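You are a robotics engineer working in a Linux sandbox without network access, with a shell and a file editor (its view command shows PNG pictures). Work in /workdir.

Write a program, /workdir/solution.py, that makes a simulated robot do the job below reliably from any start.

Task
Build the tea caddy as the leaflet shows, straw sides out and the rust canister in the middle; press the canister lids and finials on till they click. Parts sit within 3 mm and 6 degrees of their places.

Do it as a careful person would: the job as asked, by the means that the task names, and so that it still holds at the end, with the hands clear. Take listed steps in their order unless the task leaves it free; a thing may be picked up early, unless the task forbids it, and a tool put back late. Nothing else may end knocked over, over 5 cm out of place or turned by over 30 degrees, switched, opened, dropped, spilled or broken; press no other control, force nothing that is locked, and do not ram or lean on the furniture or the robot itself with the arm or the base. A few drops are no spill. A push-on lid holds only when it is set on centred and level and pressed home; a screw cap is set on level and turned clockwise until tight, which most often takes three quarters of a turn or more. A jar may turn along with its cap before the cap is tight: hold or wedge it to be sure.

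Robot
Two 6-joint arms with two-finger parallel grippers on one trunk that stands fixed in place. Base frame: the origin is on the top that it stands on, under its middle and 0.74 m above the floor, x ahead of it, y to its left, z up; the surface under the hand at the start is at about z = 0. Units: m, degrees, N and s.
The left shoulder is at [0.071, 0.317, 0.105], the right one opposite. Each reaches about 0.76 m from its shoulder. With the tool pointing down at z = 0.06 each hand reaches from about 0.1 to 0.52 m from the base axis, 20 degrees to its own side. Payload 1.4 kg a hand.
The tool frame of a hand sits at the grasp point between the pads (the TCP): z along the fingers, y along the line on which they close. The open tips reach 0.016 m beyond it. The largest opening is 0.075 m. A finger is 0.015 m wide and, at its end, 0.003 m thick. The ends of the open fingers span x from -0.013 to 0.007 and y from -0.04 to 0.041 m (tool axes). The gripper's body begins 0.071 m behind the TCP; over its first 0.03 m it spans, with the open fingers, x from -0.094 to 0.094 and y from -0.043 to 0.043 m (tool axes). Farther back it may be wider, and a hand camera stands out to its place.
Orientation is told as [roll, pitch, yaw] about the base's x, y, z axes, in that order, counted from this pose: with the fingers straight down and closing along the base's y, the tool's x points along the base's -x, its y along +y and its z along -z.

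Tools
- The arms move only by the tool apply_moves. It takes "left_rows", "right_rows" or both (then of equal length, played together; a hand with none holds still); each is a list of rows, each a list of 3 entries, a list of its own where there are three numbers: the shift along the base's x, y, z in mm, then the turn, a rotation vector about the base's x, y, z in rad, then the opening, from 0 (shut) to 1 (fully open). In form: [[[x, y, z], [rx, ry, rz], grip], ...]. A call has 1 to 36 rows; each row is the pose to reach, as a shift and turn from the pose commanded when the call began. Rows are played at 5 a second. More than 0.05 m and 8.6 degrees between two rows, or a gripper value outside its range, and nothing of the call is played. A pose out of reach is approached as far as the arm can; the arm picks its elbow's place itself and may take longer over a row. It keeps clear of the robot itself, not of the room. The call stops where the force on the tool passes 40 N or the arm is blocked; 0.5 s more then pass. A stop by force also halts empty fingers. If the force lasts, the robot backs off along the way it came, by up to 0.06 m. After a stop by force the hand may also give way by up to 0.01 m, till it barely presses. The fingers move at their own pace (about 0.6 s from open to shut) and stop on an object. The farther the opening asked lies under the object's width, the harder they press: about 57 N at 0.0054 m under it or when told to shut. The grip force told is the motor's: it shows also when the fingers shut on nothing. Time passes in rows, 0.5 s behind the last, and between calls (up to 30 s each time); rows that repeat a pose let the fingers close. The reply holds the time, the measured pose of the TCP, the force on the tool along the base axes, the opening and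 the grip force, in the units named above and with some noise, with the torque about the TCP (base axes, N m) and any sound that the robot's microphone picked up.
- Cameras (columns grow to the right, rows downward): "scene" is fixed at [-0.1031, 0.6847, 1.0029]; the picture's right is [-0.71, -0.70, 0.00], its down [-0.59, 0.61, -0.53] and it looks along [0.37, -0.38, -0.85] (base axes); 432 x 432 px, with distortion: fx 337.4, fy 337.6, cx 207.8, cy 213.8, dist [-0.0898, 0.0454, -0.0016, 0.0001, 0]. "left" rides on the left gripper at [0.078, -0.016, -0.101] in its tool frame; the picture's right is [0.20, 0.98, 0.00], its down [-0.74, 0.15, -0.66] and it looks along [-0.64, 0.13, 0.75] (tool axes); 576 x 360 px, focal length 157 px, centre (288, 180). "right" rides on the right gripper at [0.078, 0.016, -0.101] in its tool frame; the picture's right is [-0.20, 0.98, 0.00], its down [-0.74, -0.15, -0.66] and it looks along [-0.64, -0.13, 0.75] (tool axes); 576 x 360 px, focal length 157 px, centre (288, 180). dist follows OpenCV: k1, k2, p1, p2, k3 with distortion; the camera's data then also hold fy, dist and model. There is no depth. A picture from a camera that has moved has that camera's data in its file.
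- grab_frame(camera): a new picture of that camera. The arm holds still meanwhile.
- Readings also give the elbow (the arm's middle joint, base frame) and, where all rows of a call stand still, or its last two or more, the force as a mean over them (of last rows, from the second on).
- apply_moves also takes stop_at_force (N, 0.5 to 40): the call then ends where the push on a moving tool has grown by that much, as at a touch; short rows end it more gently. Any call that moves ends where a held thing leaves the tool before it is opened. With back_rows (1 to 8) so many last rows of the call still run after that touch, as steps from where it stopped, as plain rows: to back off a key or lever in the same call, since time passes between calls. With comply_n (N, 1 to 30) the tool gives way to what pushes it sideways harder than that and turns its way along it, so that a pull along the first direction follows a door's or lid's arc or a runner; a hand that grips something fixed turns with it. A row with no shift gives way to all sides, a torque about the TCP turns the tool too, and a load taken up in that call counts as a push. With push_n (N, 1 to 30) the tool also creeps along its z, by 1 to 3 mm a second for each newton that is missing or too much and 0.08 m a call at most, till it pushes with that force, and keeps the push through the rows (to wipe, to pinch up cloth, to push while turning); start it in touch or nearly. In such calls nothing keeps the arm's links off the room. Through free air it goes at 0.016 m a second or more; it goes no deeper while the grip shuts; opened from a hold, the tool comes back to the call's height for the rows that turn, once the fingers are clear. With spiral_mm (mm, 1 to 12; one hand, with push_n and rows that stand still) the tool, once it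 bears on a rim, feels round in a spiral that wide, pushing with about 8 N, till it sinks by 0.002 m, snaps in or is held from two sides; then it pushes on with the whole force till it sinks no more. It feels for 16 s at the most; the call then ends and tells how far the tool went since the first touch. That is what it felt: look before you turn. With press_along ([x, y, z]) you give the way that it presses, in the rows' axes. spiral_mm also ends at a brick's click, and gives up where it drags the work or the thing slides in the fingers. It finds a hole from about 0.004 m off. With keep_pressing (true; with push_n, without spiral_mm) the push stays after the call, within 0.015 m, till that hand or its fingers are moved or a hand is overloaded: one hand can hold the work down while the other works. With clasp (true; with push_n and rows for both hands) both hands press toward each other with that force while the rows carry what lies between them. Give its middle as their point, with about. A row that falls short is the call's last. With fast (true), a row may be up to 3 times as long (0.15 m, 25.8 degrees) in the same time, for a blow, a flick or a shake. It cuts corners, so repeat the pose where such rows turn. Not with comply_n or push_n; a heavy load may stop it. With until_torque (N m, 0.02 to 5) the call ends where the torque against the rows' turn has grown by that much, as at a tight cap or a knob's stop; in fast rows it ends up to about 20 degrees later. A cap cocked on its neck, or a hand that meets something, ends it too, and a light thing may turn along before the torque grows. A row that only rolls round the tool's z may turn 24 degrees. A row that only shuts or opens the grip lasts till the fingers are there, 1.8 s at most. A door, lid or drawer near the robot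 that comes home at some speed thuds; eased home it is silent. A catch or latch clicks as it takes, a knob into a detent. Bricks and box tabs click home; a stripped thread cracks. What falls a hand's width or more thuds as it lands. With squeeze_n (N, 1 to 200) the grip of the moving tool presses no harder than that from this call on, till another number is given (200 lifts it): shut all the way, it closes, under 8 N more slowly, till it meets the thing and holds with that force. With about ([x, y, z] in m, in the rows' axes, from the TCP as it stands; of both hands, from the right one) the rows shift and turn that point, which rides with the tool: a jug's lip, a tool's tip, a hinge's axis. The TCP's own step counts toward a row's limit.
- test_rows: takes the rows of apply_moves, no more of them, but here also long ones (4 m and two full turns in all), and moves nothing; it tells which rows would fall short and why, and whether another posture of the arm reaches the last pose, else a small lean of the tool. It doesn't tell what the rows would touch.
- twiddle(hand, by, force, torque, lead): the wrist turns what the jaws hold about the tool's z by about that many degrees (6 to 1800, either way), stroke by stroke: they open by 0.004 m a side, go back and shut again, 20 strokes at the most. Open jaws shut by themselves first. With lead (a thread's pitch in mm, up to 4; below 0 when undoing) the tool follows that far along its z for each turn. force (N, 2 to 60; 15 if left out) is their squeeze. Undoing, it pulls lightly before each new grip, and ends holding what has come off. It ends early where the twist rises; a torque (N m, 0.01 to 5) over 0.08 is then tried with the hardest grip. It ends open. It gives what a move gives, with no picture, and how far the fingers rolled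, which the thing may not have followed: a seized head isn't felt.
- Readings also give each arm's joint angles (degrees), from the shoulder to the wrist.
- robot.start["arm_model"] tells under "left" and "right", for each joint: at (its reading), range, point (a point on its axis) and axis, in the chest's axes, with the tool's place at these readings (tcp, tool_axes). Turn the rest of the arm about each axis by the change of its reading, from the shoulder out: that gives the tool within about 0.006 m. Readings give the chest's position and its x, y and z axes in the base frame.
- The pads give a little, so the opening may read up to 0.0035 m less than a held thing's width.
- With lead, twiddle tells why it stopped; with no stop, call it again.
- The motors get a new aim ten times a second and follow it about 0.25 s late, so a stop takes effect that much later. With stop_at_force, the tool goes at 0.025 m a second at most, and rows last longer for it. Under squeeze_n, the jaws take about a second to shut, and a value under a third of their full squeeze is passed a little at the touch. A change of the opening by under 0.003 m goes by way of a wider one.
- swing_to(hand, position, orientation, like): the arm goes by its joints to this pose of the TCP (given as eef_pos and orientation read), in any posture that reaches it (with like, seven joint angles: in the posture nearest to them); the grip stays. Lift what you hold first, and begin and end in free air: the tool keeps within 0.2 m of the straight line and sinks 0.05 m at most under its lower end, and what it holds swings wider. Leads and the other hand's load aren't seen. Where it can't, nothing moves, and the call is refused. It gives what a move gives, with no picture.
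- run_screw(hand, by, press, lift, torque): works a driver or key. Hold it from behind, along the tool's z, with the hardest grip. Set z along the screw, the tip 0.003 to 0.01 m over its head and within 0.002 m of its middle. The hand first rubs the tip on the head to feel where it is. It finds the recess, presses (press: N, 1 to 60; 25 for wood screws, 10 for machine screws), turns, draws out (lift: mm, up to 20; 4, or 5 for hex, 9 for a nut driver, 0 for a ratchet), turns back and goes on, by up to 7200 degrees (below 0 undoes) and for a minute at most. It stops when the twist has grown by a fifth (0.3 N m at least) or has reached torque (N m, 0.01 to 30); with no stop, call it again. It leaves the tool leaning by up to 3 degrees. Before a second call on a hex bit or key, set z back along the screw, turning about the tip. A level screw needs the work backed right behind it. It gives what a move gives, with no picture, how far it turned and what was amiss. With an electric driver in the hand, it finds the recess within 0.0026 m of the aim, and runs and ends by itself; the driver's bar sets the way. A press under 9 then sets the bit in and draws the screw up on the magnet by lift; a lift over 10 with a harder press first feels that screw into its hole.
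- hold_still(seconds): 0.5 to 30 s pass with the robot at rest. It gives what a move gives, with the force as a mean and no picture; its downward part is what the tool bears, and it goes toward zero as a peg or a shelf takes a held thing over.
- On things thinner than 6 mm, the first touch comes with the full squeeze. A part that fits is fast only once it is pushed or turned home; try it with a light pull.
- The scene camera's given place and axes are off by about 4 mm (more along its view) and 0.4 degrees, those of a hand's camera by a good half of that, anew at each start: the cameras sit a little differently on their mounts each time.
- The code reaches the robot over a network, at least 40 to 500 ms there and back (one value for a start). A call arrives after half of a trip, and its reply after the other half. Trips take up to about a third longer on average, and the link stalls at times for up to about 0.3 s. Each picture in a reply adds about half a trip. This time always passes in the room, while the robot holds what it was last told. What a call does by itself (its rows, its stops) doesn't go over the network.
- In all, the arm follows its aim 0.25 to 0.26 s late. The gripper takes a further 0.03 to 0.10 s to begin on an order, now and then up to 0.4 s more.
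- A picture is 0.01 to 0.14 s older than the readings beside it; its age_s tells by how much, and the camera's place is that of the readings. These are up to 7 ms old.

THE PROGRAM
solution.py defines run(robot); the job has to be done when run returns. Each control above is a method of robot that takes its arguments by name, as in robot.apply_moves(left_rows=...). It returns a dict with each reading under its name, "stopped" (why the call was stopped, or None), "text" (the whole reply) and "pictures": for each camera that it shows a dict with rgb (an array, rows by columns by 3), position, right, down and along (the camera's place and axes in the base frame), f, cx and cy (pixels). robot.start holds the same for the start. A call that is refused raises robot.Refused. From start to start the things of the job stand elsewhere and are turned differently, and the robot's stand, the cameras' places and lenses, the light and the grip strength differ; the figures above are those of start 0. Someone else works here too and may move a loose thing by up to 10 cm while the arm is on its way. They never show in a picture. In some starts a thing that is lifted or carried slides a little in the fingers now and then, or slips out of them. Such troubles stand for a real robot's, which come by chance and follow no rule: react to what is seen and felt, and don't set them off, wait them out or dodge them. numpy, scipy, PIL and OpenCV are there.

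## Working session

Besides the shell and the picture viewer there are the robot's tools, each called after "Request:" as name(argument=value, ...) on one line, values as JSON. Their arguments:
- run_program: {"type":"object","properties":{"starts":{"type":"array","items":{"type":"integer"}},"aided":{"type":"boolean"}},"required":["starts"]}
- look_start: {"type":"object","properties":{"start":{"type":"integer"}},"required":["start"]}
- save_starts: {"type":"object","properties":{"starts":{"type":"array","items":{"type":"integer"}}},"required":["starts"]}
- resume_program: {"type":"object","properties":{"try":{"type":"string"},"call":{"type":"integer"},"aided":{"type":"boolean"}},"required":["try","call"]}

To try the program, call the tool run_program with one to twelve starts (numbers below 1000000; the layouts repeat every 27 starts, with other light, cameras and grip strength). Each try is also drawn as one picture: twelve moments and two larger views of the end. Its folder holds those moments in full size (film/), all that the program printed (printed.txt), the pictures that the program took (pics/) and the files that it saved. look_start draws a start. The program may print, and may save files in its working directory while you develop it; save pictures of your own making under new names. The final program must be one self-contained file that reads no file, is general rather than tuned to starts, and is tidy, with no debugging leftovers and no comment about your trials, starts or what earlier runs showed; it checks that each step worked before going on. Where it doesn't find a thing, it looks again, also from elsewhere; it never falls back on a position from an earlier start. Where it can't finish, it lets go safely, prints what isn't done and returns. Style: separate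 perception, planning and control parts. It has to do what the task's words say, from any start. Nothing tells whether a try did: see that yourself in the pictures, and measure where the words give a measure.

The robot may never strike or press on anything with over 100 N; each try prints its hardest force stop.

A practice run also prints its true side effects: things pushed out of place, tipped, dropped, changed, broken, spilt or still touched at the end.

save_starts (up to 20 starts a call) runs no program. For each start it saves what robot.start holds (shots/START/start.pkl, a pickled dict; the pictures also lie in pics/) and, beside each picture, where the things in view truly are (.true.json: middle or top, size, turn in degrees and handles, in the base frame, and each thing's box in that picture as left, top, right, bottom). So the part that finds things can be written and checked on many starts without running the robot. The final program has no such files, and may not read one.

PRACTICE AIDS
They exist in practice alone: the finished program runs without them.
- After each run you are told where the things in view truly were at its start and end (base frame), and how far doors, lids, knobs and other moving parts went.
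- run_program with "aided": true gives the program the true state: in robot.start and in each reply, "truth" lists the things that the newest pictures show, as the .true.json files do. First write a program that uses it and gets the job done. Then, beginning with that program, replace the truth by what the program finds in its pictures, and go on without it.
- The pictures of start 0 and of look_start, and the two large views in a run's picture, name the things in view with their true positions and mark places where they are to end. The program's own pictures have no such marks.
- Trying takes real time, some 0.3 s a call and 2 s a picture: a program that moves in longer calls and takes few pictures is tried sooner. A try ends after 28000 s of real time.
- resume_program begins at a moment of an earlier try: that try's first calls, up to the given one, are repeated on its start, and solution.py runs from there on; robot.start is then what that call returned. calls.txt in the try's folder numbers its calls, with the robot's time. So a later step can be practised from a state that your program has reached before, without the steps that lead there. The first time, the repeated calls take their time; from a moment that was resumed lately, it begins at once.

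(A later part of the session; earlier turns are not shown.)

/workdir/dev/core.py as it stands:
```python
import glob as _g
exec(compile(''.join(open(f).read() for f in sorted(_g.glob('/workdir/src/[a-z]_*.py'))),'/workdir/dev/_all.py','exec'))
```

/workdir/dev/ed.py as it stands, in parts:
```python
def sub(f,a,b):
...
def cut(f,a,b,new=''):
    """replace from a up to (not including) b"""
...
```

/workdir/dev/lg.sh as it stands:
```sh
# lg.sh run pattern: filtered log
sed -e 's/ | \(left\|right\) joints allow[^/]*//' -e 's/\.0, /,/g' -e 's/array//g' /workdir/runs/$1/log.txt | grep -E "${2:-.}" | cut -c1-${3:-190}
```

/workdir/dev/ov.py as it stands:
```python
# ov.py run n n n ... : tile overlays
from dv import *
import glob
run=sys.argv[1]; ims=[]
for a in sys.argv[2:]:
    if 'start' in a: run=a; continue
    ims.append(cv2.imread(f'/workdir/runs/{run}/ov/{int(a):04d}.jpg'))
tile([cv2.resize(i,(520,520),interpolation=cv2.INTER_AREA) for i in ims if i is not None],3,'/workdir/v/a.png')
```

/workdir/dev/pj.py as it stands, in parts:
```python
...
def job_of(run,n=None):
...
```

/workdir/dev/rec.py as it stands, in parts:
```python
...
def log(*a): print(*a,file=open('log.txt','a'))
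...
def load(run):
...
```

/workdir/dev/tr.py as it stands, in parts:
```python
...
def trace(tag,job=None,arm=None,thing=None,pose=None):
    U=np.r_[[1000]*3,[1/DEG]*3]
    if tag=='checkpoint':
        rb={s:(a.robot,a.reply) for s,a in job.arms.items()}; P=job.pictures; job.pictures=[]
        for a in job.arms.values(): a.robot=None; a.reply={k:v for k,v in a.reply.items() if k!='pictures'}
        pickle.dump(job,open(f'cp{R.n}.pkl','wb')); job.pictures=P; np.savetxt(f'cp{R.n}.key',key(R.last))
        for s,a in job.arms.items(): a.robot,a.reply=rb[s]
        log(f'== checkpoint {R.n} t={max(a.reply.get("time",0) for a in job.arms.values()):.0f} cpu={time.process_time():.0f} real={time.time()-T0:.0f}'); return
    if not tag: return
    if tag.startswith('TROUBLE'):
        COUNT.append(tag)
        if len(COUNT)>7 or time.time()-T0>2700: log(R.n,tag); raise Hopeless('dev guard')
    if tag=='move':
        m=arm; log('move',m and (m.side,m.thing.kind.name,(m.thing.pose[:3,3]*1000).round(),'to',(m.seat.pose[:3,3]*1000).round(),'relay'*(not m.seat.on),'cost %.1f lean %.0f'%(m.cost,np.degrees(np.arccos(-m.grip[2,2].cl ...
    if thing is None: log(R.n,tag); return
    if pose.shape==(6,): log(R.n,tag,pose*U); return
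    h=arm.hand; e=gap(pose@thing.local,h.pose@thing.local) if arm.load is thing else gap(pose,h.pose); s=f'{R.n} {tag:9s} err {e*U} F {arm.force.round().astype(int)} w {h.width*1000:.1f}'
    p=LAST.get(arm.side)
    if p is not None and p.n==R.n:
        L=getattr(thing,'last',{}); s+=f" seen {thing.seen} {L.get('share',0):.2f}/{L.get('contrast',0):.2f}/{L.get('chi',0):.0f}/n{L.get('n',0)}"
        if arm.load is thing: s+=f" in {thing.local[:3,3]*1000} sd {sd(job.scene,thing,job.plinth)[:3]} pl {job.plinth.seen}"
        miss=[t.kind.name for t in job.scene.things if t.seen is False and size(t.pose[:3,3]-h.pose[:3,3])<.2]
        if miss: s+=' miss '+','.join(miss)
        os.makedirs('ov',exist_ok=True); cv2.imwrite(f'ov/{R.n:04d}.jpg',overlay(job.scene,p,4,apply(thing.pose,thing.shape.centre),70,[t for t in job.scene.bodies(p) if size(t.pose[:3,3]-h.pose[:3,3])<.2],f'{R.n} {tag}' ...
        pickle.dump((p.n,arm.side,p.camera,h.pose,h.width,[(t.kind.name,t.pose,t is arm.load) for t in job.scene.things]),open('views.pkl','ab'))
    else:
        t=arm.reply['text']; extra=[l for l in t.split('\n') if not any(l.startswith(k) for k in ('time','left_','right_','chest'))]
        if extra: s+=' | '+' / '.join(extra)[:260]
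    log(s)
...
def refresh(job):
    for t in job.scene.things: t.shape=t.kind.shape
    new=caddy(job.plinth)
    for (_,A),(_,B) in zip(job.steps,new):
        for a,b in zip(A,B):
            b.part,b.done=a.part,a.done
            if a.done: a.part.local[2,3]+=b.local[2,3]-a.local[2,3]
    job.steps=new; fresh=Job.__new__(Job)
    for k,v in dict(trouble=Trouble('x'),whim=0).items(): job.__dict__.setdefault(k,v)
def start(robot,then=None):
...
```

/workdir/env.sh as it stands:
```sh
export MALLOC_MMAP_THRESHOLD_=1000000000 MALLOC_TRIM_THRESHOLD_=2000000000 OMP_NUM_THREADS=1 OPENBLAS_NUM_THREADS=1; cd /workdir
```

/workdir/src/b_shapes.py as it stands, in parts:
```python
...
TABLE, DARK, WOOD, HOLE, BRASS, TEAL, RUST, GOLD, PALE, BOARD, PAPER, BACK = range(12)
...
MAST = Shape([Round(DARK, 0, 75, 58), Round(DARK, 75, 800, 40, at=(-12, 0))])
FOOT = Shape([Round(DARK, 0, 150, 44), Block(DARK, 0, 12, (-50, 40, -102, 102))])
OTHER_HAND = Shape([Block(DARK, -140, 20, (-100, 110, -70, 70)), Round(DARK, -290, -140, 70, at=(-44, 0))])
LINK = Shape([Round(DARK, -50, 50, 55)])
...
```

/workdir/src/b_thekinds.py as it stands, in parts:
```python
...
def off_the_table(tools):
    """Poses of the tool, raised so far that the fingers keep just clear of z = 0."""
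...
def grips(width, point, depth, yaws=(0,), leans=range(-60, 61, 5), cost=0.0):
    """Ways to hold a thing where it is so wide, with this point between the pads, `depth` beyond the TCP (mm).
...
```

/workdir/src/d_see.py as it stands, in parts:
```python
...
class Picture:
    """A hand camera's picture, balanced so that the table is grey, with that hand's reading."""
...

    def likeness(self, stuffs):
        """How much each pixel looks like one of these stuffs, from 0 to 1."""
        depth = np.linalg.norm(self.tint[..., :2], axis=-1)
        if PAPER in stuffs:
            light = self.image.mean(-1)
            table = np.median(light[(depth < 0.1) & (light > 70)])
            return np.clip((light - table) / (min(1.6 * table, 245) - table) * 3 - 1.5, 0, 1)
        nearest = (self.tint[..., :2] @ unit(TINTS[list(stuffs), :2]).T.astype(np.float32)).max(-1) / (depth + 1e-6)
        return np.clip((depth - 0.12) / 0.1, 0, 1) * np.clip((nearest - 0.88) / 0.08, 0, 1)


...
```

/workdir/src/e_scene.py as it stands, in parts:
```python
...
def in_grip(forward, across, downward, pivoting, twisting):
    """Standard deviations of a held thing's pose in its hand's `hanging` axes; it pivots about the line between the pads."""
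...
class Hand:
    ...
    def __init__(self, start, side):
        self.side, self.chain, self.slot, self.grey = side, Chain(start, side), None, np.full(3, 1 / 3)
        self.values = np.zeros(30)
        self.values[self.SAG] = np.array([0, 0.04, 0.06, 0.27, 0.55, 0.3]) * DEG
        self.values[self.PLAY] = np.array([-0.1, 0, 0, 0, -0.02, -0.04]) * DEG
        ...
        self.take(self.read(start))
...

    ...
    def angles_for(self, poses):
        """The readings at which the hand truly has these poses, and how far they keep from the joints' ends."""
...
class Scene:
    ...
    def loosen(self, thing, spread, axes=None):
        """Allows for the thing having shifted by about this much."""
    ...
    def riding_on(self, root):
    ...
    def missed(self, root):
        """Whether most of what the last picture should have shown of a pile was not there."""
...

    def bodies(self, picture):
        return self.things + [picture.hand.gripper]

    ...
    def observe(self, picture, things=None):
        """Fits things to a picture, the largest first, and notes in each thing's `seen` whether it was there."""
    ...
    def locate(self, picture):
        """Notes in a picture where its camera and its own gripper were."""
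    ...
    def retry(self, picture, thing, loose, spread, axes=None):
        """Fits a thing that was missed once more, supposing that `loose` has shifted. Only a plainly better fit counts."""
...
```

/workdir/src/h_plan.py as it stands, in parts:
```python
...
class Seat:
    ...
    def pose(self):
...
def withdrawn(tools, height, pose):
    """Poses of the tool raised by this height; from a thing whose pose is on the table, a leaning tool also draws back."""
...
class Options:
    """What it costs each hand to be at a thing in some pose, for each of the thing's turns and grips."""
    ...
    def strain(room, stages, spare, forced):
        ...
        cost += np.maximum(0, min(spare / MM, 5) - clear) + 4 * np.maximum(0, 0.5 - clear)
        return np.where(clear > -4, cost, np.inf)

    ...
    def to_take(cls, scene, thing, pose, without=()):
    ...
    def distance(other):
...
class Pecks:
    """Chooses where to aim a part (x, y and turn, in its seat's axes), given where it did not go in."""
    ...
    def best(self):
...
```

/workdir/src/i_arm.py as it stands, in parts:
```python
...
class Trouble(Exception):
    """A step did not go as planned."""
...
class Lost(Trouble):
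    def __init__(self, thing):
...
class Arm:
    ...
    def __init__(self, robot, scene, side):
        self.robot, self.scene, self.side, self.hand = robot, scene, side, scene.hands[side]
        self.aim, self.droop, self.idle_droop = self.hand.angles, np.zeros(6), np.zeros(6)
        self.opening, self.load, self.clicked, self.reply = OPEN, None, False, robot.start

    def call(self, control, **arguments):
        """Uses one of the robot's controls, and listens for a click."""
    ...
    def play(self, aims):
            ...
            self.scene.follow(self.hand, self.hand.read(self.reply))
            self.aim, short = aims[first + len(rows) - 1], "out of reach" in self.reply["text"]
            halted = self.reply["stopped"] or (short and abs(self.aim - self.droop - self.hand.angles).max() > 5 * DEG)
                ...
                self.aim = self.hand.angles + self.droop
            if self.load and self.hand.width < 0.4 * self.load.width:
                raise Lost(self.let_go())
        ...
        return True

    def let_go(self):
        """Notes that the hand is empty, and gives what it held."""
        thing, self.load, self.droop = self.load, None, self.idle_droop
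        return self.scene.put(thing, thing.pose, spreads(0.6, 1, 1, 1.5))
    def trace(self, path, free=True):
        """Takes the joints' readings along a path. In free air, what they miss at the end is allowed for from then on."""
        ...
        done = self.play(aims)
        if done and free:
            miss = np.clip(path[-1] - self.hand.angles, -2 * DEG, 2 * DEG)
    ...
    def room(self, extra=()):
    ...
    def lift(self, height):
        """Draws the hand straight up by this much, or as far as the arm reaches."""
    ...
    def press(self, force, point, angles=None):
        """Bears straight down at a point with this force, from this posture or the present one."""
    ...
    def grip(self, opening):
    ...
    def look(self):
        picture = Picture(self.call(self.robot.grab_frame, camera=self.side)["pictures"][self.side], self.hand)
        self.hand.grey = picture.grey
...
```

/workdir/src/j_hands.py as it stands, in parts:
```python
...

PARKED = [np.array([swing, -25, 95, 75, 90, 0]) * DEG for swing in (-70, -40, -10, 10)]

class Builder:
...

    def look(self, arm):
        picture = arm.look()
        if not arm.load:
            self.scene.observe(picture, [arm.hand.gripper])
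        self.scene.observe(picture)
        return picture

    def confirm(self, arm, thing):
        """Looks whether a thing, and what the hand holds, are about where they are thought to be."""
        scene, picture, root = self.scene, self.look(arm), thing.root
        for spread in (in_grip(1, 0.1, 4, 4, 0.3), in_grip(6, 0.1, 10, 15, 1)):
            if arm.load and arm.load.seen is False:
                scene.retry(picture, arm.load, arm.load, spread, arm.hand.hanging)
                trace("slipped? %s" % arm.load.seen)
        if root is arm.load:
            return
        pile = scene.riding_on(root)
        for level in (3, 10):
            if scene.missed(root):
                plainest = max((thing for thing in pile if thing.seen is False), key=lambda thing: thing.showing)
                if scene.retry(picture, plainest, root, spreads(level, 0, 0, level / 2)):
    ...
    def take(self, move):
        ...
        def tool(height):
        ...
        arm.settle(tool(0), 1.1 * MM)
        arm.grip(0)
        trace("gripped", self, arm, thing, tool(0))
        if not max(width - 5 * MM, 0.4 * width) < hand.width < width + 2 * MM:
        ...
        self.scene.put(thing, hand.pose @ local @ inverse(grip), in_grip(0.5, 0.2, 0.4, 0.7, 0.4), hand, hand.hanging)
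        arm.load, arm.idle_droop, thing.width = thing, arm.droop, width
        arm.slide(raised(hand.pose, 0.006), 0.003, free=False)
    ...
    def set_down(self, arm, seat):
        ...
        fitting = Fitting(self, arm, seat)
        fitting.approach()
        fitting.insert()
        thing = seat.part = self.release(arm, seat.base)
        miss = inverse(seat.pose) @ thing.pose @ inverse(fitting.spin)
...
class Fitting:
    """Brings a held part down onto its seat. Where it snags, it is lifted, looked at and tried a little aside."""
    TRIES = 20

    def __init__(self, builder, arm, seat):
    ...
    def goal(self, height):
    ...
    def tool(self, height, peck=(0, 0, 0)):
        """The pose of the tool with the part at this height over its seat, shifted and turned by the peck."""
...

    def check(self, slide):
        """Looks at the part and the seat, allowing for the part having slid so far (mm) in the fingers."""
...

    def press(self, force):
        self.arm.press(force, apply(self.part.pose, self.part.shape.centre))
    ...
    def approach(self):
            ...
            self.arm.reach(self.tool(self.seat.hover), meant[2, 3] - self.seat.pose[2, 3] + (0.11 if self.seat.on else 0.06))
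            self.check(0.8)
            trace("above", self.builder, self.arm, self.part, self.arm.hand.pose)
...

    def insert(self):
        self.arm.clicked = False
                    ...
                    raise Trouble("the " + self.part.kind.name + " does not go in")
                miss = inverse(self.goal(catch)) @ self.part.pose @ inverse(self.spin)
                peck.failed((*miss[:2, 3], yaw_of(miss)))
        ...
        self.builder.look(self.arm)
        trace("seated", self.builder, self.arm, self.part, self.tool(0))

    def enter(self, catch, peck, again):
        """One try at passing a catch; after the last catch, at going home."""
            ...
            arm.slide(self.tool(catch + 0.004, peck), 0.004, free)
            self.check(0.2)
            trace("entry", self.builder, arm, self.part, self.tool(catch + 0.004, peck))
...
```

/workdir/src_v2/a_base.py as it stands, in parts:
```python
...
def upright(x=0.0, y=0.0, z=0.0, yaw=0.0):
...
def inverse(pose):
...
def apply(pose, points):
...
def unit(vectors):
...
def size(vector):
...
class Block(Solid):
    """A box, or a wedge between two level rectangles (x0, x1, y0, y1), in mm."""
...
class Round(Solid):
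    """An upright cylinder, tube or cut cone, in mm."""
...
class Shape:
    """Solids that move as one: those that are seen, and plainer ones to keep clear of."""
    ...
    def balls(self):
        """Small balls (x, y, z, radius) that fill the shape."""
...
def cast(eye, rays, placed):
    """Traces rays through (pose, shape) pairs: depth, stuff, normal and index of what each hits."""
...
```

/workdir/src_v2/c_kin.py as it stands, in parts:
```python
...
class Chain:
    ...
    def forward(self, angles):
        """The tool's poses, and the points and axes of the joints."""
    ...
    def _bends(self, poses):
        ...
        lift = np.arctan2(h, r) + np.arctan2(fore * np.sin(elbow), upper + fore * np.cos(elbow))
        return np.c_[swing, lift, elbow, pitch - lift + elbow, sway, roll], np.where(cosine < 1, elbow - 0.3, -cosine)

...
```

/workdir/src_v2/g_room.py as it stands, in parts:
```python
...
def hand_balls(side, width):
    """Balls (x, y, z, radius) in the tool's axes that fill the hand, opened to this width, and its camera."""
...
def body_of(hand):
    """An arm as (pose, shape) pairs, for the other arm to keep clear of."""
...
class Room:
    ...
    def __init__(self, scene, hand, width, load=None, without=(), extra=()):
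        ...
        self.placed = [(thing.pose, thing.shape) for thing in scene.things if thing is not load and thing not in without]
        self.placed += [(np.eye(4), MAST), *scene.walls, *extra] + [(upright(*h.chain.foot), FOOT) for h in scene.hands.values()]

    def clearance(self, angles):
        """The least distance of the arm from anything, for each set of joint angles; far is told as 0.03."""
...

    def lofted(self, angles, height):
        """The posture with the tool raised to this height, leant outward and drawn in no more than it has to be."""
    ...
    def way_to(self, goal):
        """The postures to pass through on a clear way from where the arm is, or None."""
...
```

View /workdir/v/a.png

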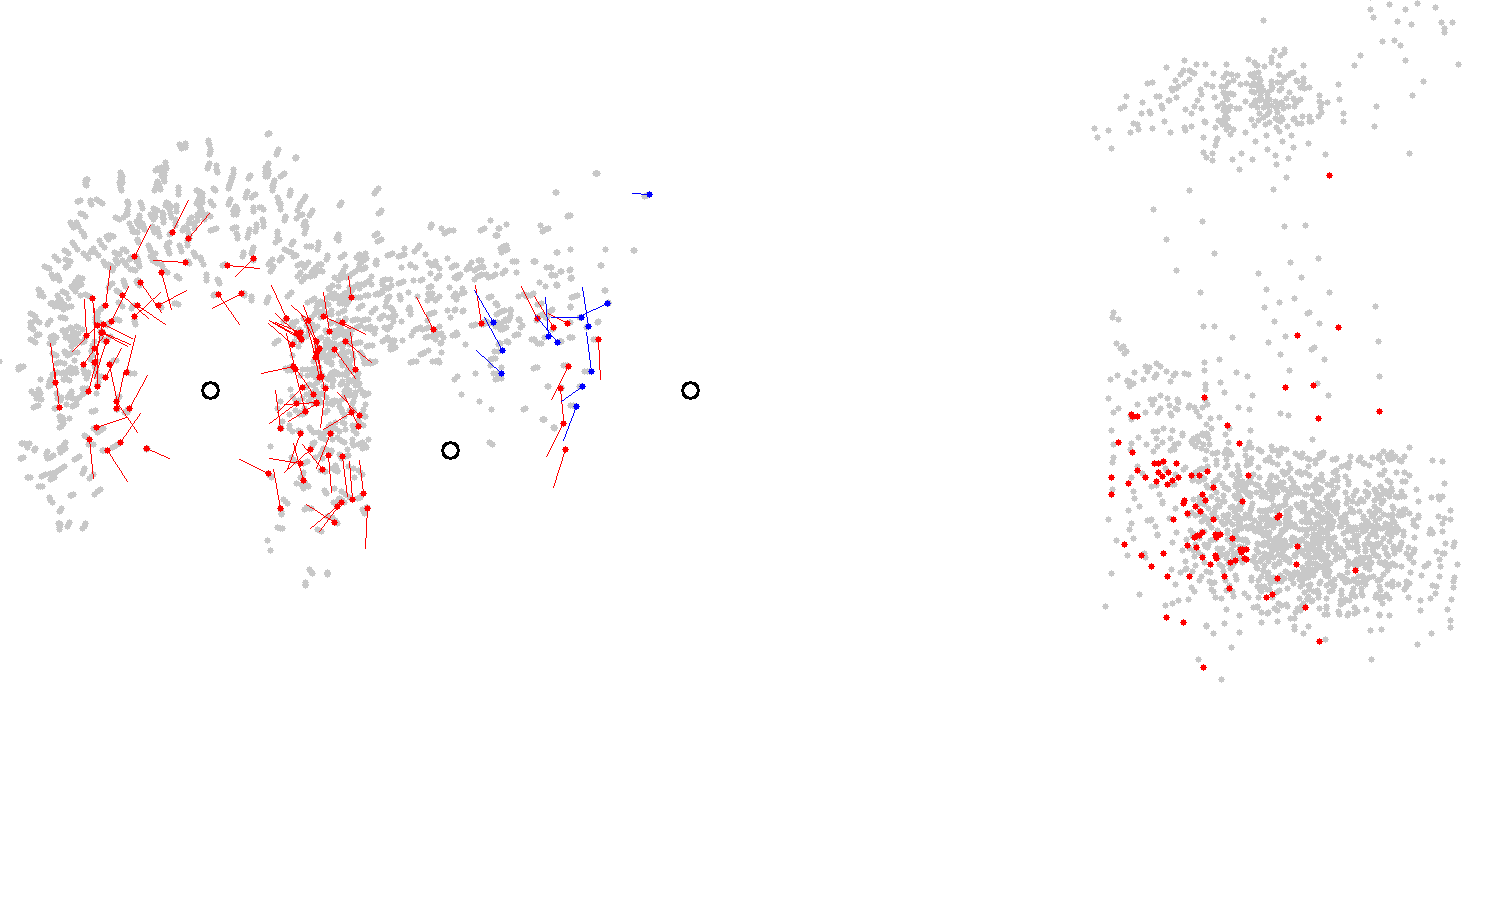

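```bash
cd /workdir; . ./env.sh; cat > dev/ko4.py <<'E'
from dv import *
from scipy.optimize import differential_evolution as de
S,T,y,foot,left=pickle.load(open('/tmp/ko3.pkl','rb'))
B={s:hand_balls(s,.045) for s in('left','right')}
P=np.array([apply(t,B[s[0]][:,:3]) for t,s in zip(T,S)]); r=B['left'][:,3]
own=np.linalg.norm(T[:,:2,3]-foot,axis=1)<.27; oth=np.linalg.norm(T[:,:2,3]-foot*(1,-1),axis=1)<.25
F=np.where(own[:,None],foot,foot*(1,-1)); Q=P-np.c_[F,np.zeros(len(F))][:,None]
use=(own|oth)&(y<2)&(T[:,2,3]<.13); near=((np.linalg.norm(Q[...,:2],axis=2)-r).min(1)<.16); use&=near|(y==1); Q=Q[use]; Y=y[use]==1; print(len(Y),Y.sum(),(oth[use]&Y).sum())
def model(v): return [Round(0,0,v[0],v[1]),Block(0,0,v[2],(-v[3],v[4],-v[5],v[5]),(-v[6],v[6],-v[7],v[7]))]
def dist(v): return np.min([(s.distance(Q)-r).min(1) for s in model(v)],0)*1000
def loss(v):
    d=dist(v); return (4*np.minimum(np.maximum(d[Y]+2,0),15)**1).sum()+np.minimum(np.maximum(2-d[~Y],0),15).sum()
res=de(loss,[(60,200),(40,90),(15,120),(40,110),(40,110),(90,150),(20,80),(20,130)],maxiter=45,popsize=8,seed=0,polish=False); v=res.x; d=dist(v)
print(v.round(),res.fun); print('bad',np.sort(d[Y])[::-1][:40].round()); print('ok',np.sort(d[~Y])[:120:4].round())
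i=np.flatnonzero(use)[Y][np.argsort(-d[Y])[:12]]
for k in i: print(S[k][0],(T[k,:3,3]*1000).round(),(S[k][1]/DEG).round())
E
time python dev/ko4.py
```

```text
1434 96 8
[144.  52.  74.  44.  78.  92.  32. 115.] 1666.501321939479
bad [77. 73. 71. 66. 54. 48. 30. 22. 22. 22. 21. 21. 19. 19. 18. 12. 11.  8.  7.  6.  4.  4.  1.  1.  0. -0. -0. -1. -1. -1. -1. -1. -1. -1. -2. -2. -2. -2. -2. -2.]
ok [-15. -10.  -8.  -7.  -6.  -5.  -4.  -4.  -3.  -3.  -3.  -2.  -1.  -1.  -0.  -0.  -0.   0.   0.   1.   1.   1.   2.   2.   2.   2.   2.   3.   3.   3.]
right [ -66. -141.  101.] [113. -14. 123.  68.  84.  58.]
left [-62. 100.  91.] [110. -14. 125.  66.  89. 108.]
right [-11. -97. 130.] [102. -23. 122.  63.  70. -47.]
left [-64. 137.  88.] [110. -14. 127.  65.  82.  66.]
right [   5. -110.   42.] [133.  16. 121.  69. 114. -34.]
right [ 115. -108.  108.] [106. -18. 131.  67. 115. -67.]
left [ 31. 133.  49.] [ 89.  -5. 129.  63.  85.  25.]
left [240. 307.  93.] [-38. -37. 145.  65.  66.  98.]
left [222. 138.  38.] [ 89.  11. 147.  40. 146. -69.]
right [ 156. -356.   58.] [-23.  -9. 133.  71.  93.  -5.]
left [237. 337.  68.] [-38. -34. 146.  62.  76. 111.]
right [  24. -486.   31.] [-103.  -17.  139.   56.  102.   87.]
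real	1m42.186s
user	1m41.264s
sys	0m0.624s
```

```bash
cd /workdir; . ./env.sh; ls runs/019_start45/cp*.pkl | xargs -n1 basename | tr '\n' ' '; cat dev/why.py; cat > dev/t22.py <<'E'
from pj import *
np.set_printoptions(precision=0)
def worst(room,q):
    P=room.placed; r=[]
    for x in P:
        room.placed=[x]; r.append(room.clearance(q)[0])
    room.placed=P; i=int(np.argmin(r)); sh=P[i][1]
    return round(r[i]*1000),[k for k,v in vars(core).items() if v is sh] or (P[i][0][:3,3]*1000).round()
for n,side in ((195,'left'),(239,'right')):
    job=job_of('019_start45',n); sc=job.scene; arm=job.arms[side]; h=arm.hand
    print(n,{s:x.angles/DEG for s,x in sc.hands.items()})
    lids=[t for t in sc.things if t.kind is CAPS]
    for t in lids:
        O=Options.to_take(sc,t,t.pose); c=O.costs[side]; i,j=np.unravel_index(c.argmin(),c.shape); tool=off_the_table(t.pose@t.kind.turns[i]@t.kind.grips[j])
        others=[p for x in sc.hands.values() if x is not h for p in body_of(x)]; room=arm.room(others); q=h.angles_for(withdrawn(tool,.035,t.pose))[0][0]; hi=room.lofted(q,.125)
        print(t.pose[:2,3]*1000,{s:round(v.min(),1) for s,v in O.costs.items()},hi/DEG,'start',worst(room,h.angles),'goal',worst(room,hi),room.way_to(hi) is not None)
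E
python dev/t22.py
```

```text
cp123.pkl cp146.pkl cp185.pkl cp195.pkl cp205.pkl cp212.pkl cp213.pkl cp239.pkl cp24.pkl cp49.pkl cp74.pkl cp99.pkl from dv import *
import tr
from pj import job_of
def why(sc,kind,pose,out,spare,without,side,top=8):
    hand=sc.hands[side]; meant=pose@kind.turns[:,None]@kind.grips; tools=off_the_table(meant); lean=np.arccos(np.clip(-tools[...,2,2],-1,1)); level=np.nonzero((lean<62*DEG)&(abs(tools[...,2,1])<.3)&(tools[...,2,3]<meant[...,2,3]+.006))
    st=[hand.angles_for(out(tools[level],s)) for s in (0,.5,1)]; slack=np.min([m for _,m in st],0); room=Room(sc,hand,kind.widths[0]+2*spare,without=without)
    clear=np.min([room.clearance(a) for a,_ in st],0); sc_=np.minimum(slack/DEG,clear/MM); P=room.placed; names=[t.kind.name for t in sc.things if t not in without]+['mast']+['wall']*len(sc.walls)+['foot']*2
    for i in np.argsort(-sc_)[:top]:
        c=[]
        for p in [None]+P: room.placed=[p] if p else []; c.append(min(room.clearance(a[i:i+1])[0] for a,_ in st))
        print('turn',level[0][i],'grip',level[1][i],'lean %.0f slack %.1f clear %.1f'%(lean[level][i]/DEG,slack[i]/DEG,clear[i]/MM),(st[0][0][i]/DEG).round(),(st[2][0][i]/DEG).round(),(['table']+names)[np.argmin(c)])
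def why_take(sc,t,side='left',top=6): why(sc,t.kind,t.pose,lambda T,s:withdrawn(T,s*.035,t.pose),Options.BERTH,[t],side,top)
def why_set(sc,seat,side='left',top=6): why(sc,seat.kind,seat.pose,lambda T,s:raised(T,s*max(.035,seat.hover)),Options.GAP,[],side,top)
195 {'left': array([87., 43., 58., 73., 82., 91.]), 'right': array([-10., -24.,  95.,  75.,  90.,  -0.])}
[  22. -157.] {'left': np.float64(0.4), 'right': np.float64(0.0)} [87. 40. 48. 81. 82. 91.] start (12, ['MAST']) goal (10, ['MAST']) True
[ 222. -162.] {'left': np.float64(0.1), 'right': np.float64(0.0)} [71. 42. 45. 68. 87.  0.] start (12, ['MAST']) goal (18, ['OTHER_HAND']) True
[ 186. -236.] {'left': np.float64(0.8), 'right': np.float64(0.0)} [77. 44. 43. 58. 88.  7.] start (12, ['MAST']) goal (-22, ['OTHER_HAND']) FalseTraceback (most recent call last):
  File "/workdir/dev/t22.py", line 10, in <module>
    job=job_of('019_start45',n); sc=job.scene; arm=job.arms[side]; h=arm.hand
  File "/workdir/dev/pj.py", line 7, in job_of
    job=pickle.load(open(f,'rb')); tr.refresh(job); return job
  File "/workdir/dev/_all.py", line 1533, in __init__
AttributeError: 'str' object has no attribute 'kind'. Did you mean: 'find'?
```

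```bash
cd /workdir; . ./env.sh; cat >> dev/tr.py <<'E'
_li=Lost.__init__
Lost.__init__=lambda self,thing: Exception.__init__(self,thing) if isinstance(thing,str) else _li(self,thing)
E
python dev/t22.py | tail -4; python - <<'E'
import sys; sys.path.insert(0,'dev')
from pj import *
np.set_printoptions(precision=0)
job=job_of('019_start45'); h=job.scene.hands['right']; room=job.arms['right'].room()
for p in ((-25,95,75),(-25,60,85),(-40,75,85),(-45,60,85),(-35,65,85),(-55,75,85)):
    q=np.array([0,*p,90,0])*DEG; T,J,_=h.chain.forward(q); print(p,'tcp',(T[0,:3,3]-np.r_[h.chain.foot,0])[[0,2]]*1000,'elbow',(J[0,2]-np.r_[h.chain.foot,0])[[0,2]]*1000,'wrist',(J[0,3]-np.r_[h.chain.foot,0])[[0,2]]*1000,[round(room.clearance(q+np.r_[s*DEG,0,0,0,0,0])[0]*1000) for s in(-100,-70,-40,-10,10)])
E
```

```text
239 {'left': array([-74., -15.,  87.,  67.,  89.,  -2.]), 'right': array([-10., -21., 117.,  70.,  61., -58.])}
[  22. -157.] {'left': np.float64(0.4), 'right': np.float64(0.0)} [102. -25. 122.  76.  90.  14.] start (30, ['PLINTH']) goal (17, ['MAST']) True
[ 186. -236.] {'left': np.float64(0.8), 'right': np.float64(0.0)} [ 18. -20. 120.  79.  90.  20.] start (30, ['PLINTH']) goal (30, ['PLINTH']) True
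[ 222. -162.] {'left': np.float64(0.1), 'right': np.float64(0.0)} [ 39.  -4. 108.  75.  89.  -4.] start (30, ['PLINTH']) goal (30, ['PLINTH']) True
(-25, 95, 75) tcp [220. 262.] elbow [-92. 344.] wrist [118. 484.] [30, 4, -3, 15, 30]
(-25, 60, 85) tcp [186. 421.] elbow [-92. 344.] wrist [ -0. 579.] [30, 30, 30, 30, 30]
(-40, 75, 85) tcp [128. 384.] elbow [-150.  307.] wrist [-58. 542.] [20, 20, 19, 18, 17]
(-45, 60, 85) tcp [ 68. 459.] elbow [-167.  292.] wrist [-161.  544.] [18, 18, 17, 15, 14]
(-35, 65, 85) tcp [138. 422.] elbow [-131.  321.] wrist [-61. 563.] [23, 23, 23, 22, 21]
(-55, 75, 85) tcp [ 52. 402.] elbow [-196.  256.] wrist [-169.  507.] [18, 17, 16, 13, 12]
```

```bash
cd /workdir; . ./env.sh; python dev/ov.py 019_start32 895 900 903 907 909; python dev/calls.py 019_start32 896 911 | cut -c1-120;  bash dev/lg.sh 019_start45 . 200 | sed -n '/teal canister/,/TROUBLE/p' | head -24 | cut -c1-175
```

```text
896 l 3 [340, 47, 48] [0, 1, -62] J [44, 35, 76, 69, 90, -18] F [0, 1, 0] w 23.1  
897 l 3 [338, 47, 37] [0, 2, -62] J [44, 36, 77, 68, 90, -17] F [-2, 2, 0] w 23.1  
898 l 3 [338, 45, 35] [0, 1, -62] J [44, 36, 78, 67, 90, -17] F [0, 0, 0] w 23.1  
899 l 2 [340, 47, 35] [0, 1, -62] J [44, 36, 78, 67, 90, -17] F [0, 0, 0] w 23.1  
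900 look left
901 l 1 [341, 58, 30] [0, 2, -62] J [43, 35, 80, 66, 90, -18] F [2, -2, 1] w 31.0  
902 l 4 [346, 69, 56] [0, 2, -61] J [42, 33, 77, 71, 90, -20] F [-1, 1, -1] w 30.9  
903 look left
904 l 29 [149, 522, 268] [-1, -35, 70] J [-68, -21, 92, 74, 90, 2] F [1, 1, 2] w 30.9  
905 r 34 [341, 65, 134] [0, -47, 119] J [41, 34, 64, 70, 44, -73] F [-1, 0, -1] w 48.8  
906 r 1 [340, 66, 134] [0, -47, 119] J [41, 34, 64, 70, 44, -72] F [-1, -1, -1] w 37.8  
907 look right
908 r 4 [340, 65, 60] [0, -48, 119] J [41, 34, 80, 53, 44, -72] F [4, 4, 1] w 37.8  
909 look right
910 r 4 [343, 67, 30] [-1, -48, 120] J [41, 36, 85, 46, 43, -72] F [1, 1, 1] w 37.8  
911 look right
move ('left', 'teal canister', ([721,445, -0.0]), 'to', ([320,440,  0.0]), 'relay', 'cost 12.2 lean 50')
53 above     err [0.0 0.0 0.0 0.0 0.0 0.0] F [1 1 0] w 54.3 seen True 0.89/0.81/4/n148
55 take      err [-2.1 -0.6 -3.8  0.0  0.6 -0.1] F [-1 -1 -1] w 54.3 seen True 0.81/0.66/1/n166
58 take0     err [-4.3  0.1 -5.0 -0.2  0.7  0.2] F [-12  -3  -1] w 54.3 seen True 0.53/0.67/7/n169
63 gripped   err [ 2.0  0.9  5.6  0.2 -0.6  0.0] F [5 1 1] w 38.3
63 TROUBLE out of the left arm's reach
move ('left', 'teal canister', ([324,441,  1.0]), 'to', ([314,165, 18.0]), '', 'cost 1.0 lean 0')
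77 above     err [0.0 0.0 0.0 0.0 0.0 0.0] F [-1  0  0] w 54.5 seen True 0.71/0.77/17/n118
79 take      err [-1.3 -0.6  0.8 -0.5  0.5  0.2] F [0 0 0] w 54.5 seen True 0.63/0.61/1/n134
81 take0     err [-2.2 -0.5  1.5 -0.5  0.5  0.1] F [0 0 1] w 54.5 seen True 0.57/0.58/1/n161
83 gripped   err [-1.5 -0.7 -1.8  0.0  0.3 -0.0] F [0 0 0] w 39.8
86 lifted    err [0.0 0.0 0.0 0.0 0.0 0.0] F [ 0  0 -2] w 39.9 seen True 0.65/0.56/2/n169 in [-1.7 -0.0 26.0] sd [0.4 0.4 0.4] pl None
88 above     err [0.0 0.0 0.0 0.0 0.0 0.0] F [ 1 -2  1] w 39.9 seen True 0.79/0.69/0/n165 in [-1.8  0.0 26.0] sd [0.3 0.2 0.5] pl True
91 entry     err [-0.8  0.9 -0.5  0.1  0.2 -0.2] F [-5  3 -2] w 39.9 seen True 0.68/0.47/1/n169 in [-1.9 -0.0 25.8] sd [0.3 0.2 0.5] pl True
93 entry2    err [-0.4  0.5 -0.3  0.0  0.2  0.1] F [-1 -1 -3] w 39.9
94 down 2.9  err [ 0.5 -0.1 -3.6 -0.1 -0.2  0.1] F [ 1 -1  3] w 39.9
95 press 0   err [ 0.5 -0.0 -0.5 -0.1 -0.2  0.2] F [ 0  0 -1] w 39.9
96 seated    err [ 0.4  0.1  0.3 -0.1 -0.2  0.1] F [ 0  0 -1] w 39.9 seen True 0.76/0.61/0/n149 in [-2.0 -0.0 25.8] sd [0.3 0.2 0.4] pl True
97 opened    err [0.0 0.0 0.0 0.0 0.0 0.0] F [-1  1 -1] w 48.0
99 left      err [0.0 0.0 0.0 0.0 0.0 0.0] F [ 0  0 -3] w 48.0 seen True 0.74/0.58/1/n130
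99 off seat [-0.0  0.1  0.4 -0.3 -0.3  0.1]
== checkpoint 99 t=203 cpu=87 real=419
move ('left', 'rust canister', ([674,532,  0.0]), 'to', ([320,440,  0.0]), 'relay', 'cost 9.4 lean 50')
102 above     err [0.0 0.0 0.0 0.0 0.0 0.0] F [4 2 1] w 54.7 seen True 0.89/0.74/2/n158
```

View /workdir/v/a.png

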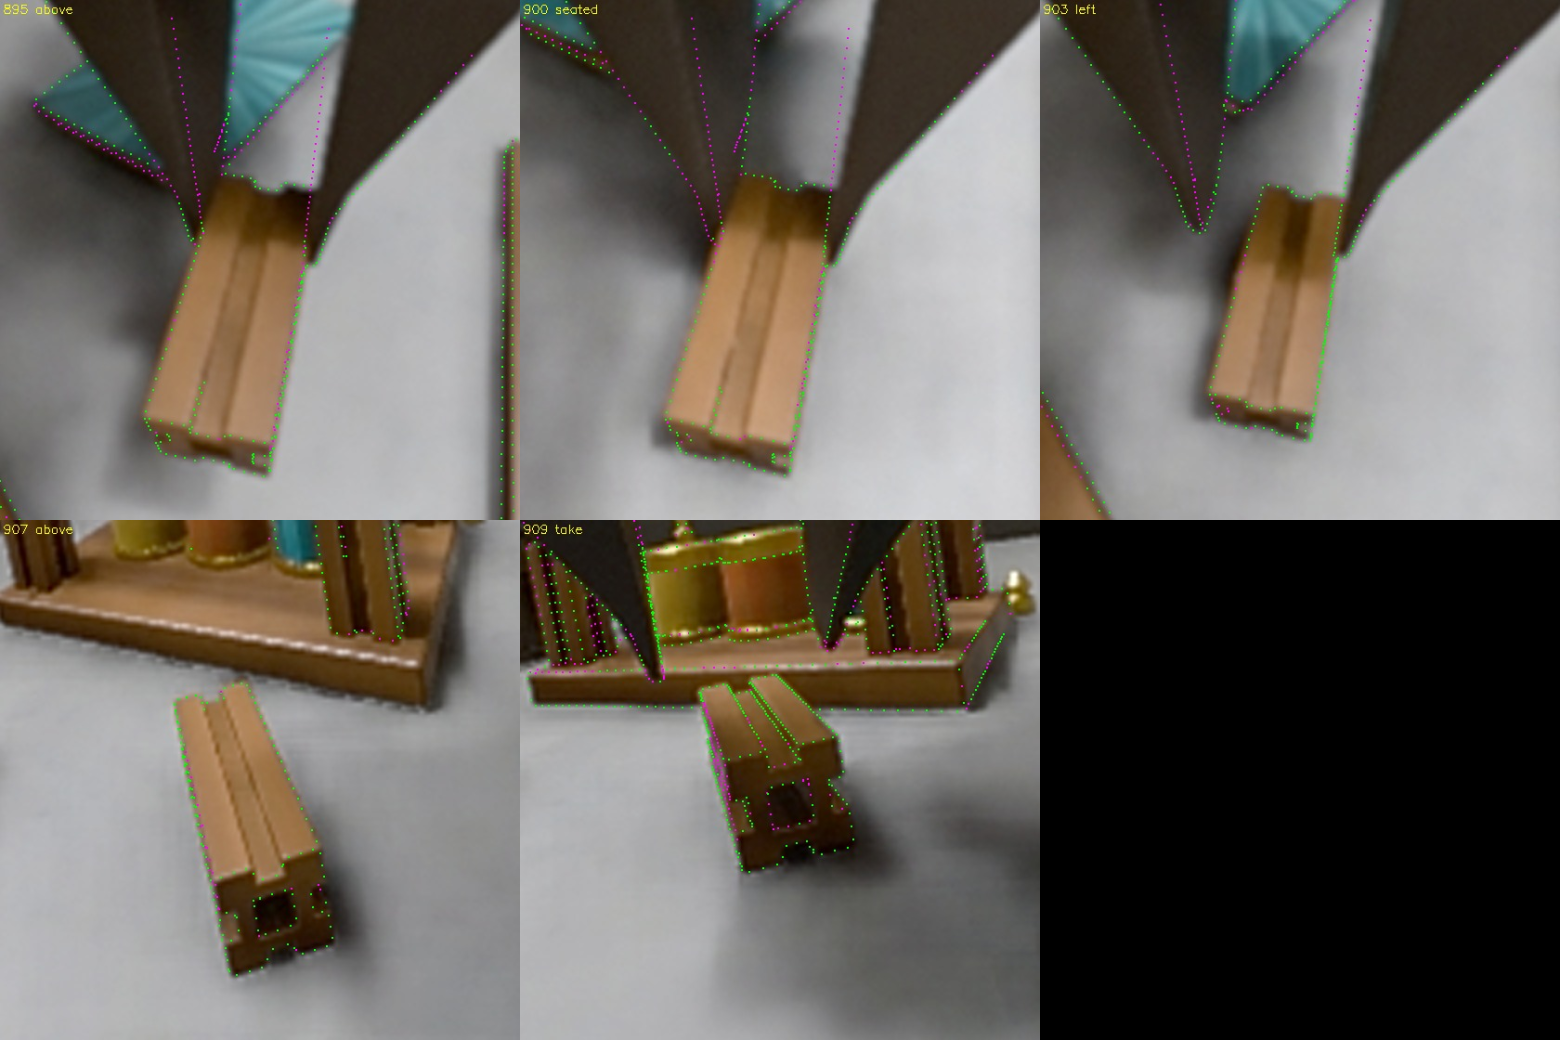

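```bash
cd /workdir; . ./env.sh; python - <<'E'
import sys; sys.path.insert(0,'dev')
from dv import *
from rec import load
np.set_printoptions(precision=1)
for run in ('019_start50','019_start56'):
    C=load(run); out=[]
    for l in open(f'runs/{run}/log.txt'):
        if l.startswith('move'): side=l.split("'")[1]; nm=l.split("'")[3][:6]
        if ' opened ' in l:
            n=int(l.split()[0]); a,b=C[n-2][2],C[n][2]; out.append(f"{nm}{(np.array(b[side+'_eef_pos'])-a[side+'_eef_pos'])*1000}")
    print(run,*out)
E
cat dev/ed.py
```

```text
019_start50 teal c[-0.6 -0.2 -0.4] rust c[ 0.1  0.1 -0.2] rust c[ 0.1 -0.2  0. ] rust c[ 0.2  0.3 -0.1] golden[0.  0.  0.3] canist[0.3 0.  0.4] canist[-2.   0.5 -3.6] canist[0.4 1.  0.5] canist[ 0.  -0.2  0.2] post[ 0.1 -0.3  0.4] post[0.  0.1 0.1] post[0.  0.2 0.2] post[ 0.2 -0.2  0. ] post[-0.2  0.1  0. ] post[0.5 0.4 0.7] long p[ 1.  -0.2  0.6] long p[0.2 0.5 0. ] short [0.9 0.3 0.4] short [0.4 0.4 0.5] collar[ 0.   0.4 -0.1] finial[ 0.   0.1 -0.1] finial[ 0.6 -0.1  0.6] finial[0.1 0.2 0.5] finial[0.1 0.  0.4] finial[ 0.3 -0.1  0.4] sunbur[-1.5  0.2 -1. ]
019_start56 teal c[-0.6  0.5 -0.9] rust c[-1.3 -0.9  0.2] golden[-0.3  0.   0. ] canist[-0.8 -0.3 -0.2] canist[1.3 1.2 1.2] canist[-0.2  0.   0.2] canist[-0.3 -0.6 -0.9] canist[0.1 0.2 0.1] post[-0.7 -0.2 -0.6] post[ 0.1  0.1 -0.2] post[ 0.1 -0.8 -0.6] post[-1.  -0.1 -1.1] long p[ 0.3  0.8 -0.1] short [0.1 0.  1.2] short [-0.4  0.7  0.2] long p[ 0.   0.  -0.1]
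def sub(f,a,b):
    f='/workdir/'+f; s=open(f).read(); assert s.count(a)==1,(f,a,s.count(a)); open(f,'w').write(s.replace(a,b))
def cut(f,a,b,new=''):
    """replace from a up to (not including) b"""
    f='/workdir/'+f; s=open(f).read(); assert s.count(a)==1,(f,a,s.count(a)); i=s.index(a); j=s.index(b,i+1) if b else len(s); open(f,'w').write(s[:i]+new+s[j:])
```

```bash
cd /workdir; . ./env.sh; rm -rf src_v3; cp -r src src_v3; python - <<'E'
import sys; sys.path.insert(0,'dev')
from ed import *
# perception
sub('src/d_see.py','''    def likeness(self, stuffs):''','''    def owners(self, placed, stride):
        """For every so manyth pixel, which of the (pose, shape) pairs the camera should see there; -1 for none."""
        grid = np.stack(np.meshgrid(*(np.arange(0, n, stride) for n in self.extent)), -1)
        rays = self.rays(grid).reshape(-1, 3) @ self.camera[:3, :3].T
        return cast(self.camera[:3, 3], rays, placed)[3].reshape(grid.shape[:2])

    def repeats(self, earlier, region):
        """Whether the pattern inside a region lies just where it lay in an earlier picture."""
        rows, columns = np.nonzero(cv2.erode(region.astype(np.uint8), np.ones((5, 5)), borderValue=0))
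        old, new = (np.dstack(np.gradient(cv2.GaussianBlur(p.tint, (0, 0), 1.2), axis=(0, 1))) for p in (earlier, self))
        still, *shifted = (unit(old[rows, columns].ravel()) @ unit(new[rows + i, columns + j].ravel())
                           for i, j in itertools.product((0, -2, 2), repeat=2))
        return still > max(0.5, max(shifted) + 0.06)

    def likeness(self, stuffs):''')
sub('src/e_scene.py','''    def bodies(self, picture):''','''    def gone(self, picture, root):
        """Whether a pile was missed, and bare table or nothing like it shows in its place."""
        pile, bodies = self.riding_on(root), self.bodies(picture)
        covered = np.isin(picture.owners([(b.pose, b.shape) for b in bodies], 3), [bodies.index(thing) for thing in pile])
        bare = np.linalg.norm(picture.tint[::3, ::3, :2], axis=-1)[covered] < 0.1
        trace("bare %.3f best %.2f" % (bare.mean(), max(thing.quality for thing in pile if thing.seen is not None)))
        return bare.sum() > 0.04 * len(bare) or all(thing.quality < 0.2 for thing in pile if thing.seen is not None)

    def bodies(self, picture):''')
cut('src/j_hands.py','    def look(self, arm):','        if root is arm.load:','''    def look(self, arm):
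        """Takes a picture and fits the scene to it. A held thing whose pattern has moved may have slid in the fingers."""
        scene, hand, earlier, picture = self.scene, arm.hand, arm.picture, arm.look()
        scene.locate(picture)
        slid = arm.load and not picture.repeats(earlier, picture.owners(picture.own, 1) == 0)
        if slid:
            scene.loosen(arm.load, in_grip(0.15, 0, 0.8, 0.8, 0.15), hand.hanging)
        if not arm.load:
            scene.observe(picture, [hand.gripper])
        scene.observe(picture)
        for spread in (in_grip(0.5, 0.1, 4, 4, 0.3), in_grip(3, 0.1, 10, 15, 1)):
            if slid and arm.load.seen is False:
                scene.retry(picture, arm.load, arm.load, spread, hand.hanging)
                trace("slipped? %s" % arm.load.seen)
        return picture

    def confirm(self, arm, thing):
        """Looks whether a thing is about where it is thought to be."""
        scene, picture, root = self.scene, self.look(arm), thing.root
''')
sub('src/j_hands.py','''        if scene.missed(root):
            raise Lost(root)''','''        if scene.missed(root) and scene.gone(picture, root):
            raise Lost(root)''')
sub('src/j_hands.py','PARKED = [np.array([swing, -25, 95, 75, 90, 0])','PARKED = [np.array([swing, -25, 60, 85, 90, 0])')
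sub('src/j_hands.py','''        arm.grip(0)
''','''        if size(gap(hand.pose, tool(0))[:3]) > 8 * MM:
            raise Trouble("the " + arm.side + " hand cannot get at the " + thing.kind.name)
        arm.grip(0)
''')
sub('src/j_hands.py','arm.load, arm.idle_droop, thing.width = thing, arm.droop, width','arm.load, thing.width = thing, width')
sub('src/j_hands.py','''        fitting.approach()
        fitting.insert()
''','''        if not (fitting.attempt(6) or fitting.attempt(14)):
            raise Trouble("the " + seat.kind.name + " does not go in")
''')
sub('src/j_hands.py','''tried a little aside."""
    TRIES = 20
''','''tried a little aside."""
''')
cut('src/j_hands.py','    def check(self, slide):','    def press(self, force):','''    def check(self):
        self.builder.confirm(self.arm, self.seat.base or self.part)

''')
sub('src/j_hands.py','self.check(0.8)','self.check()')
sub('src/j_hands.py','self.check(0.2)','self.check()')
cut('src/j_hands.py','    def insert(self):','                miss = inverse(self.goal(catch))','''    def attempt(self, tries):
        """Comes from well above and makes at most so many tries at each catch. Tells whether the part went home."""
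        self.approach()
        self.arm.clicked, droop = False, self.arm.droop
        for catch in self.seat.catches:
            pecks = [Pecks(self.part.kind.feet) for _ in range(1 + self.part.kind.round)]
            for count, peck in enumerate(itertools.cycle(pecks)):
                if self.enter(catch, peck.best(), count > 0):
                    break
                self.arm.droop = droop
                if count + 1 == tries:
                    self.arm.lift(self.seat.hover + 0.01 - self.height)
                    return False
''')
sub('src/j_hands.py','''        trace("seated", self.builder, self.arm, self.part, self.tool(0))
''','''        trace("seated", self.builder, self.arm, self.part, self.tool(0))
        return True
''')
# arm
sub('src/i_arm.py','''        self.aim, self.droop, self.idle_droop = self.hand.angles, np.zeros(6), np.zeros(6)
''','''        self.aim, self.droop, self.short, self.picture = self.hand.angles, np.zeros(6), False, None
''')
cut('src/i_arm.py','            self.aim, short = aims[','            if self.load and self.hand.width','''            self.aim, self.short = aims[first + len(rows) - 1], "out of reach" in self.reply["text"]
            halted = self.reply["stopped"] or (self.short and abs(self.aim - self.droop - self.hand.angles).max() > 5 * DEG)
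            if "would meet the robot's body" in self.reply["text"]:
                self.hand.refused.append(self.hand.angles)
            if halted or self.short:
                trace("halted %s %s" % (self.reply["stopped"], self.short and self.reply["text"].split("out of reach")[1][35:130].split("\\n")[0]))
                self.aim = self.hand.angles + self.droop
''')
sub('src/i_arm.py','thing, self.load, self.droop = self.load, None, self.idle_droop','thing, self.load = self.load, None')
sub('src/i_arm.py','        if done and free:','        if done and free and not self.short:')
cut('src/i_arm.py','        picture = Picture(self.call','','''        self.picture = Picture(self.call(self.robot.grab_frame, camera=self.side)["pictures"][self.side], self.hand)
        self.hand.grey = self.picture.grey
        return self.picture
''')
sub('src/e_scene.py','''        self.values = np.zeros(30)
''','''        self.values, self.refused = np.zeros(30), []
''')
sub('src/c_kin.py','np.where(cosine < 1, elbow - 0.3, -cosine)','stretch')
sub('src/c_kin.py','''        return np.c_[swing''','''        stretch = np.where(cosine < 1, np.maximum(elbow - 0.3, (elbow - 0.3) / 5), -cosine)
        return np.c_[swing''')
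# planning
sub('src/b_shapes.py','''OTHER_HAND =''','''FOOT_GUARD = Shape([Round(DARK, 0, 145, 52), Block(DARK, 0, 70, (-45, 70, -95, 95), (-35, 35, -112, 112))])
OTHER_HAND =''')
sub('src/g_room.py','''    def lofted(self, angles, height):''','''    def reluctance(self, angles):
        """A cost of postures that the robot may refuse: near the arms' feet, as it reckons, or like one that it has refused."""
        tools, least = self.hand.chain.forward(angles)[0], np.full(len(angles), 0.02)
        for foot in self.feet:
            close = np.linalg.norm(tools[:, :2, 3] - foot, axis=1) < 0.28
            points = self.balls[:, :3] @ tools[close, :3, :3].transpose(0, 2, 1) + tools[close, None, :3, 3] - np.r_[foot, 0]
            for solid in FOOT_GUARD.hull:
                least[close] = np.minimum(least[close], (solid.distance(points) - self.balls[:, 3]).min(1))
        likeness = sum(np.exp(-((angles - other) ** 2).sum(1) / (20 * DEG) ** 2) for other in self.hand.refused)
        return ((0.02 - least) / 0.012) ** 2 + 3 * likeness

    def lofted(self, angles, height):''')
sub('src/g_room.py','''        self.placed += [(np.eye(4), MAST), *scene.walls, *extra] + [(upright(*h.chain.foot), FOOT) for h in scene.hands.values()]
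''','''        self.feet = [other.chain.foot for other in scene.hands.values()]
        self.placed += [(np.eye(4), MAST), *scene.walls, *extra] + [(upright(*foot), FOOT) for foot in self.feet]
''')
sub('src/h_plan.py','''        return np.where(clear > -4, cost, np.inf)''','''        return np.where(clear > -4, cost + room.reluctance(stages[0][0]), np.inf)''')
sub('dev/tr.py',"""    for k,v in dict(trouble""","""    for h in job.scene.hands.values(): h.__dict__.setdefault('refused',[])
    for a in job.arms.values(): a.__dict__.setdefault('picture',None)
    for k,v in dict(trouble""")
sub('dev/tr.py',"for a in job.arms.values(): a.robot=None;","for a in job.arms.values(): a.robot=a.picture=None;")
E
grep -n "def locate" -A6 src/e_scene.py; ls runs/01[789]*/cp2?.pkl
```

```text
232:    def locate(self, picture):
233-        """Notes in a picture where its camera and its own gripper were."""
234-        self.follow(picture.hand, picture.reading)
235-        picture.camera = picture.hand.camera.pose
236-        picture.own = [(body.pose, body.shape) for body in self.bodies(picture) if body.parent is picture.hand]
237-
238-    def retry(self, picture, thing, loose, spread, axes=None):
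runs/017_start2/cp26.pkl
runs/017_start5/cp26.pkl
runs/017_start6/cp26.pkl
runs/017_start7/cp26.pkl
runs/017_start9/cp26.pkl
runs/018_start12/cp26.pkl
runs/018_start18/cp25.pkl
runs/018_start20/cp26.pkl
runs/018_start23/cp26.pkl
runs/019_start32/cp26.pkl
runs/019_start45/cp24.pkl
runs/019_start50/cp26.pkl
runs/019_start56/cp26.pkl
```

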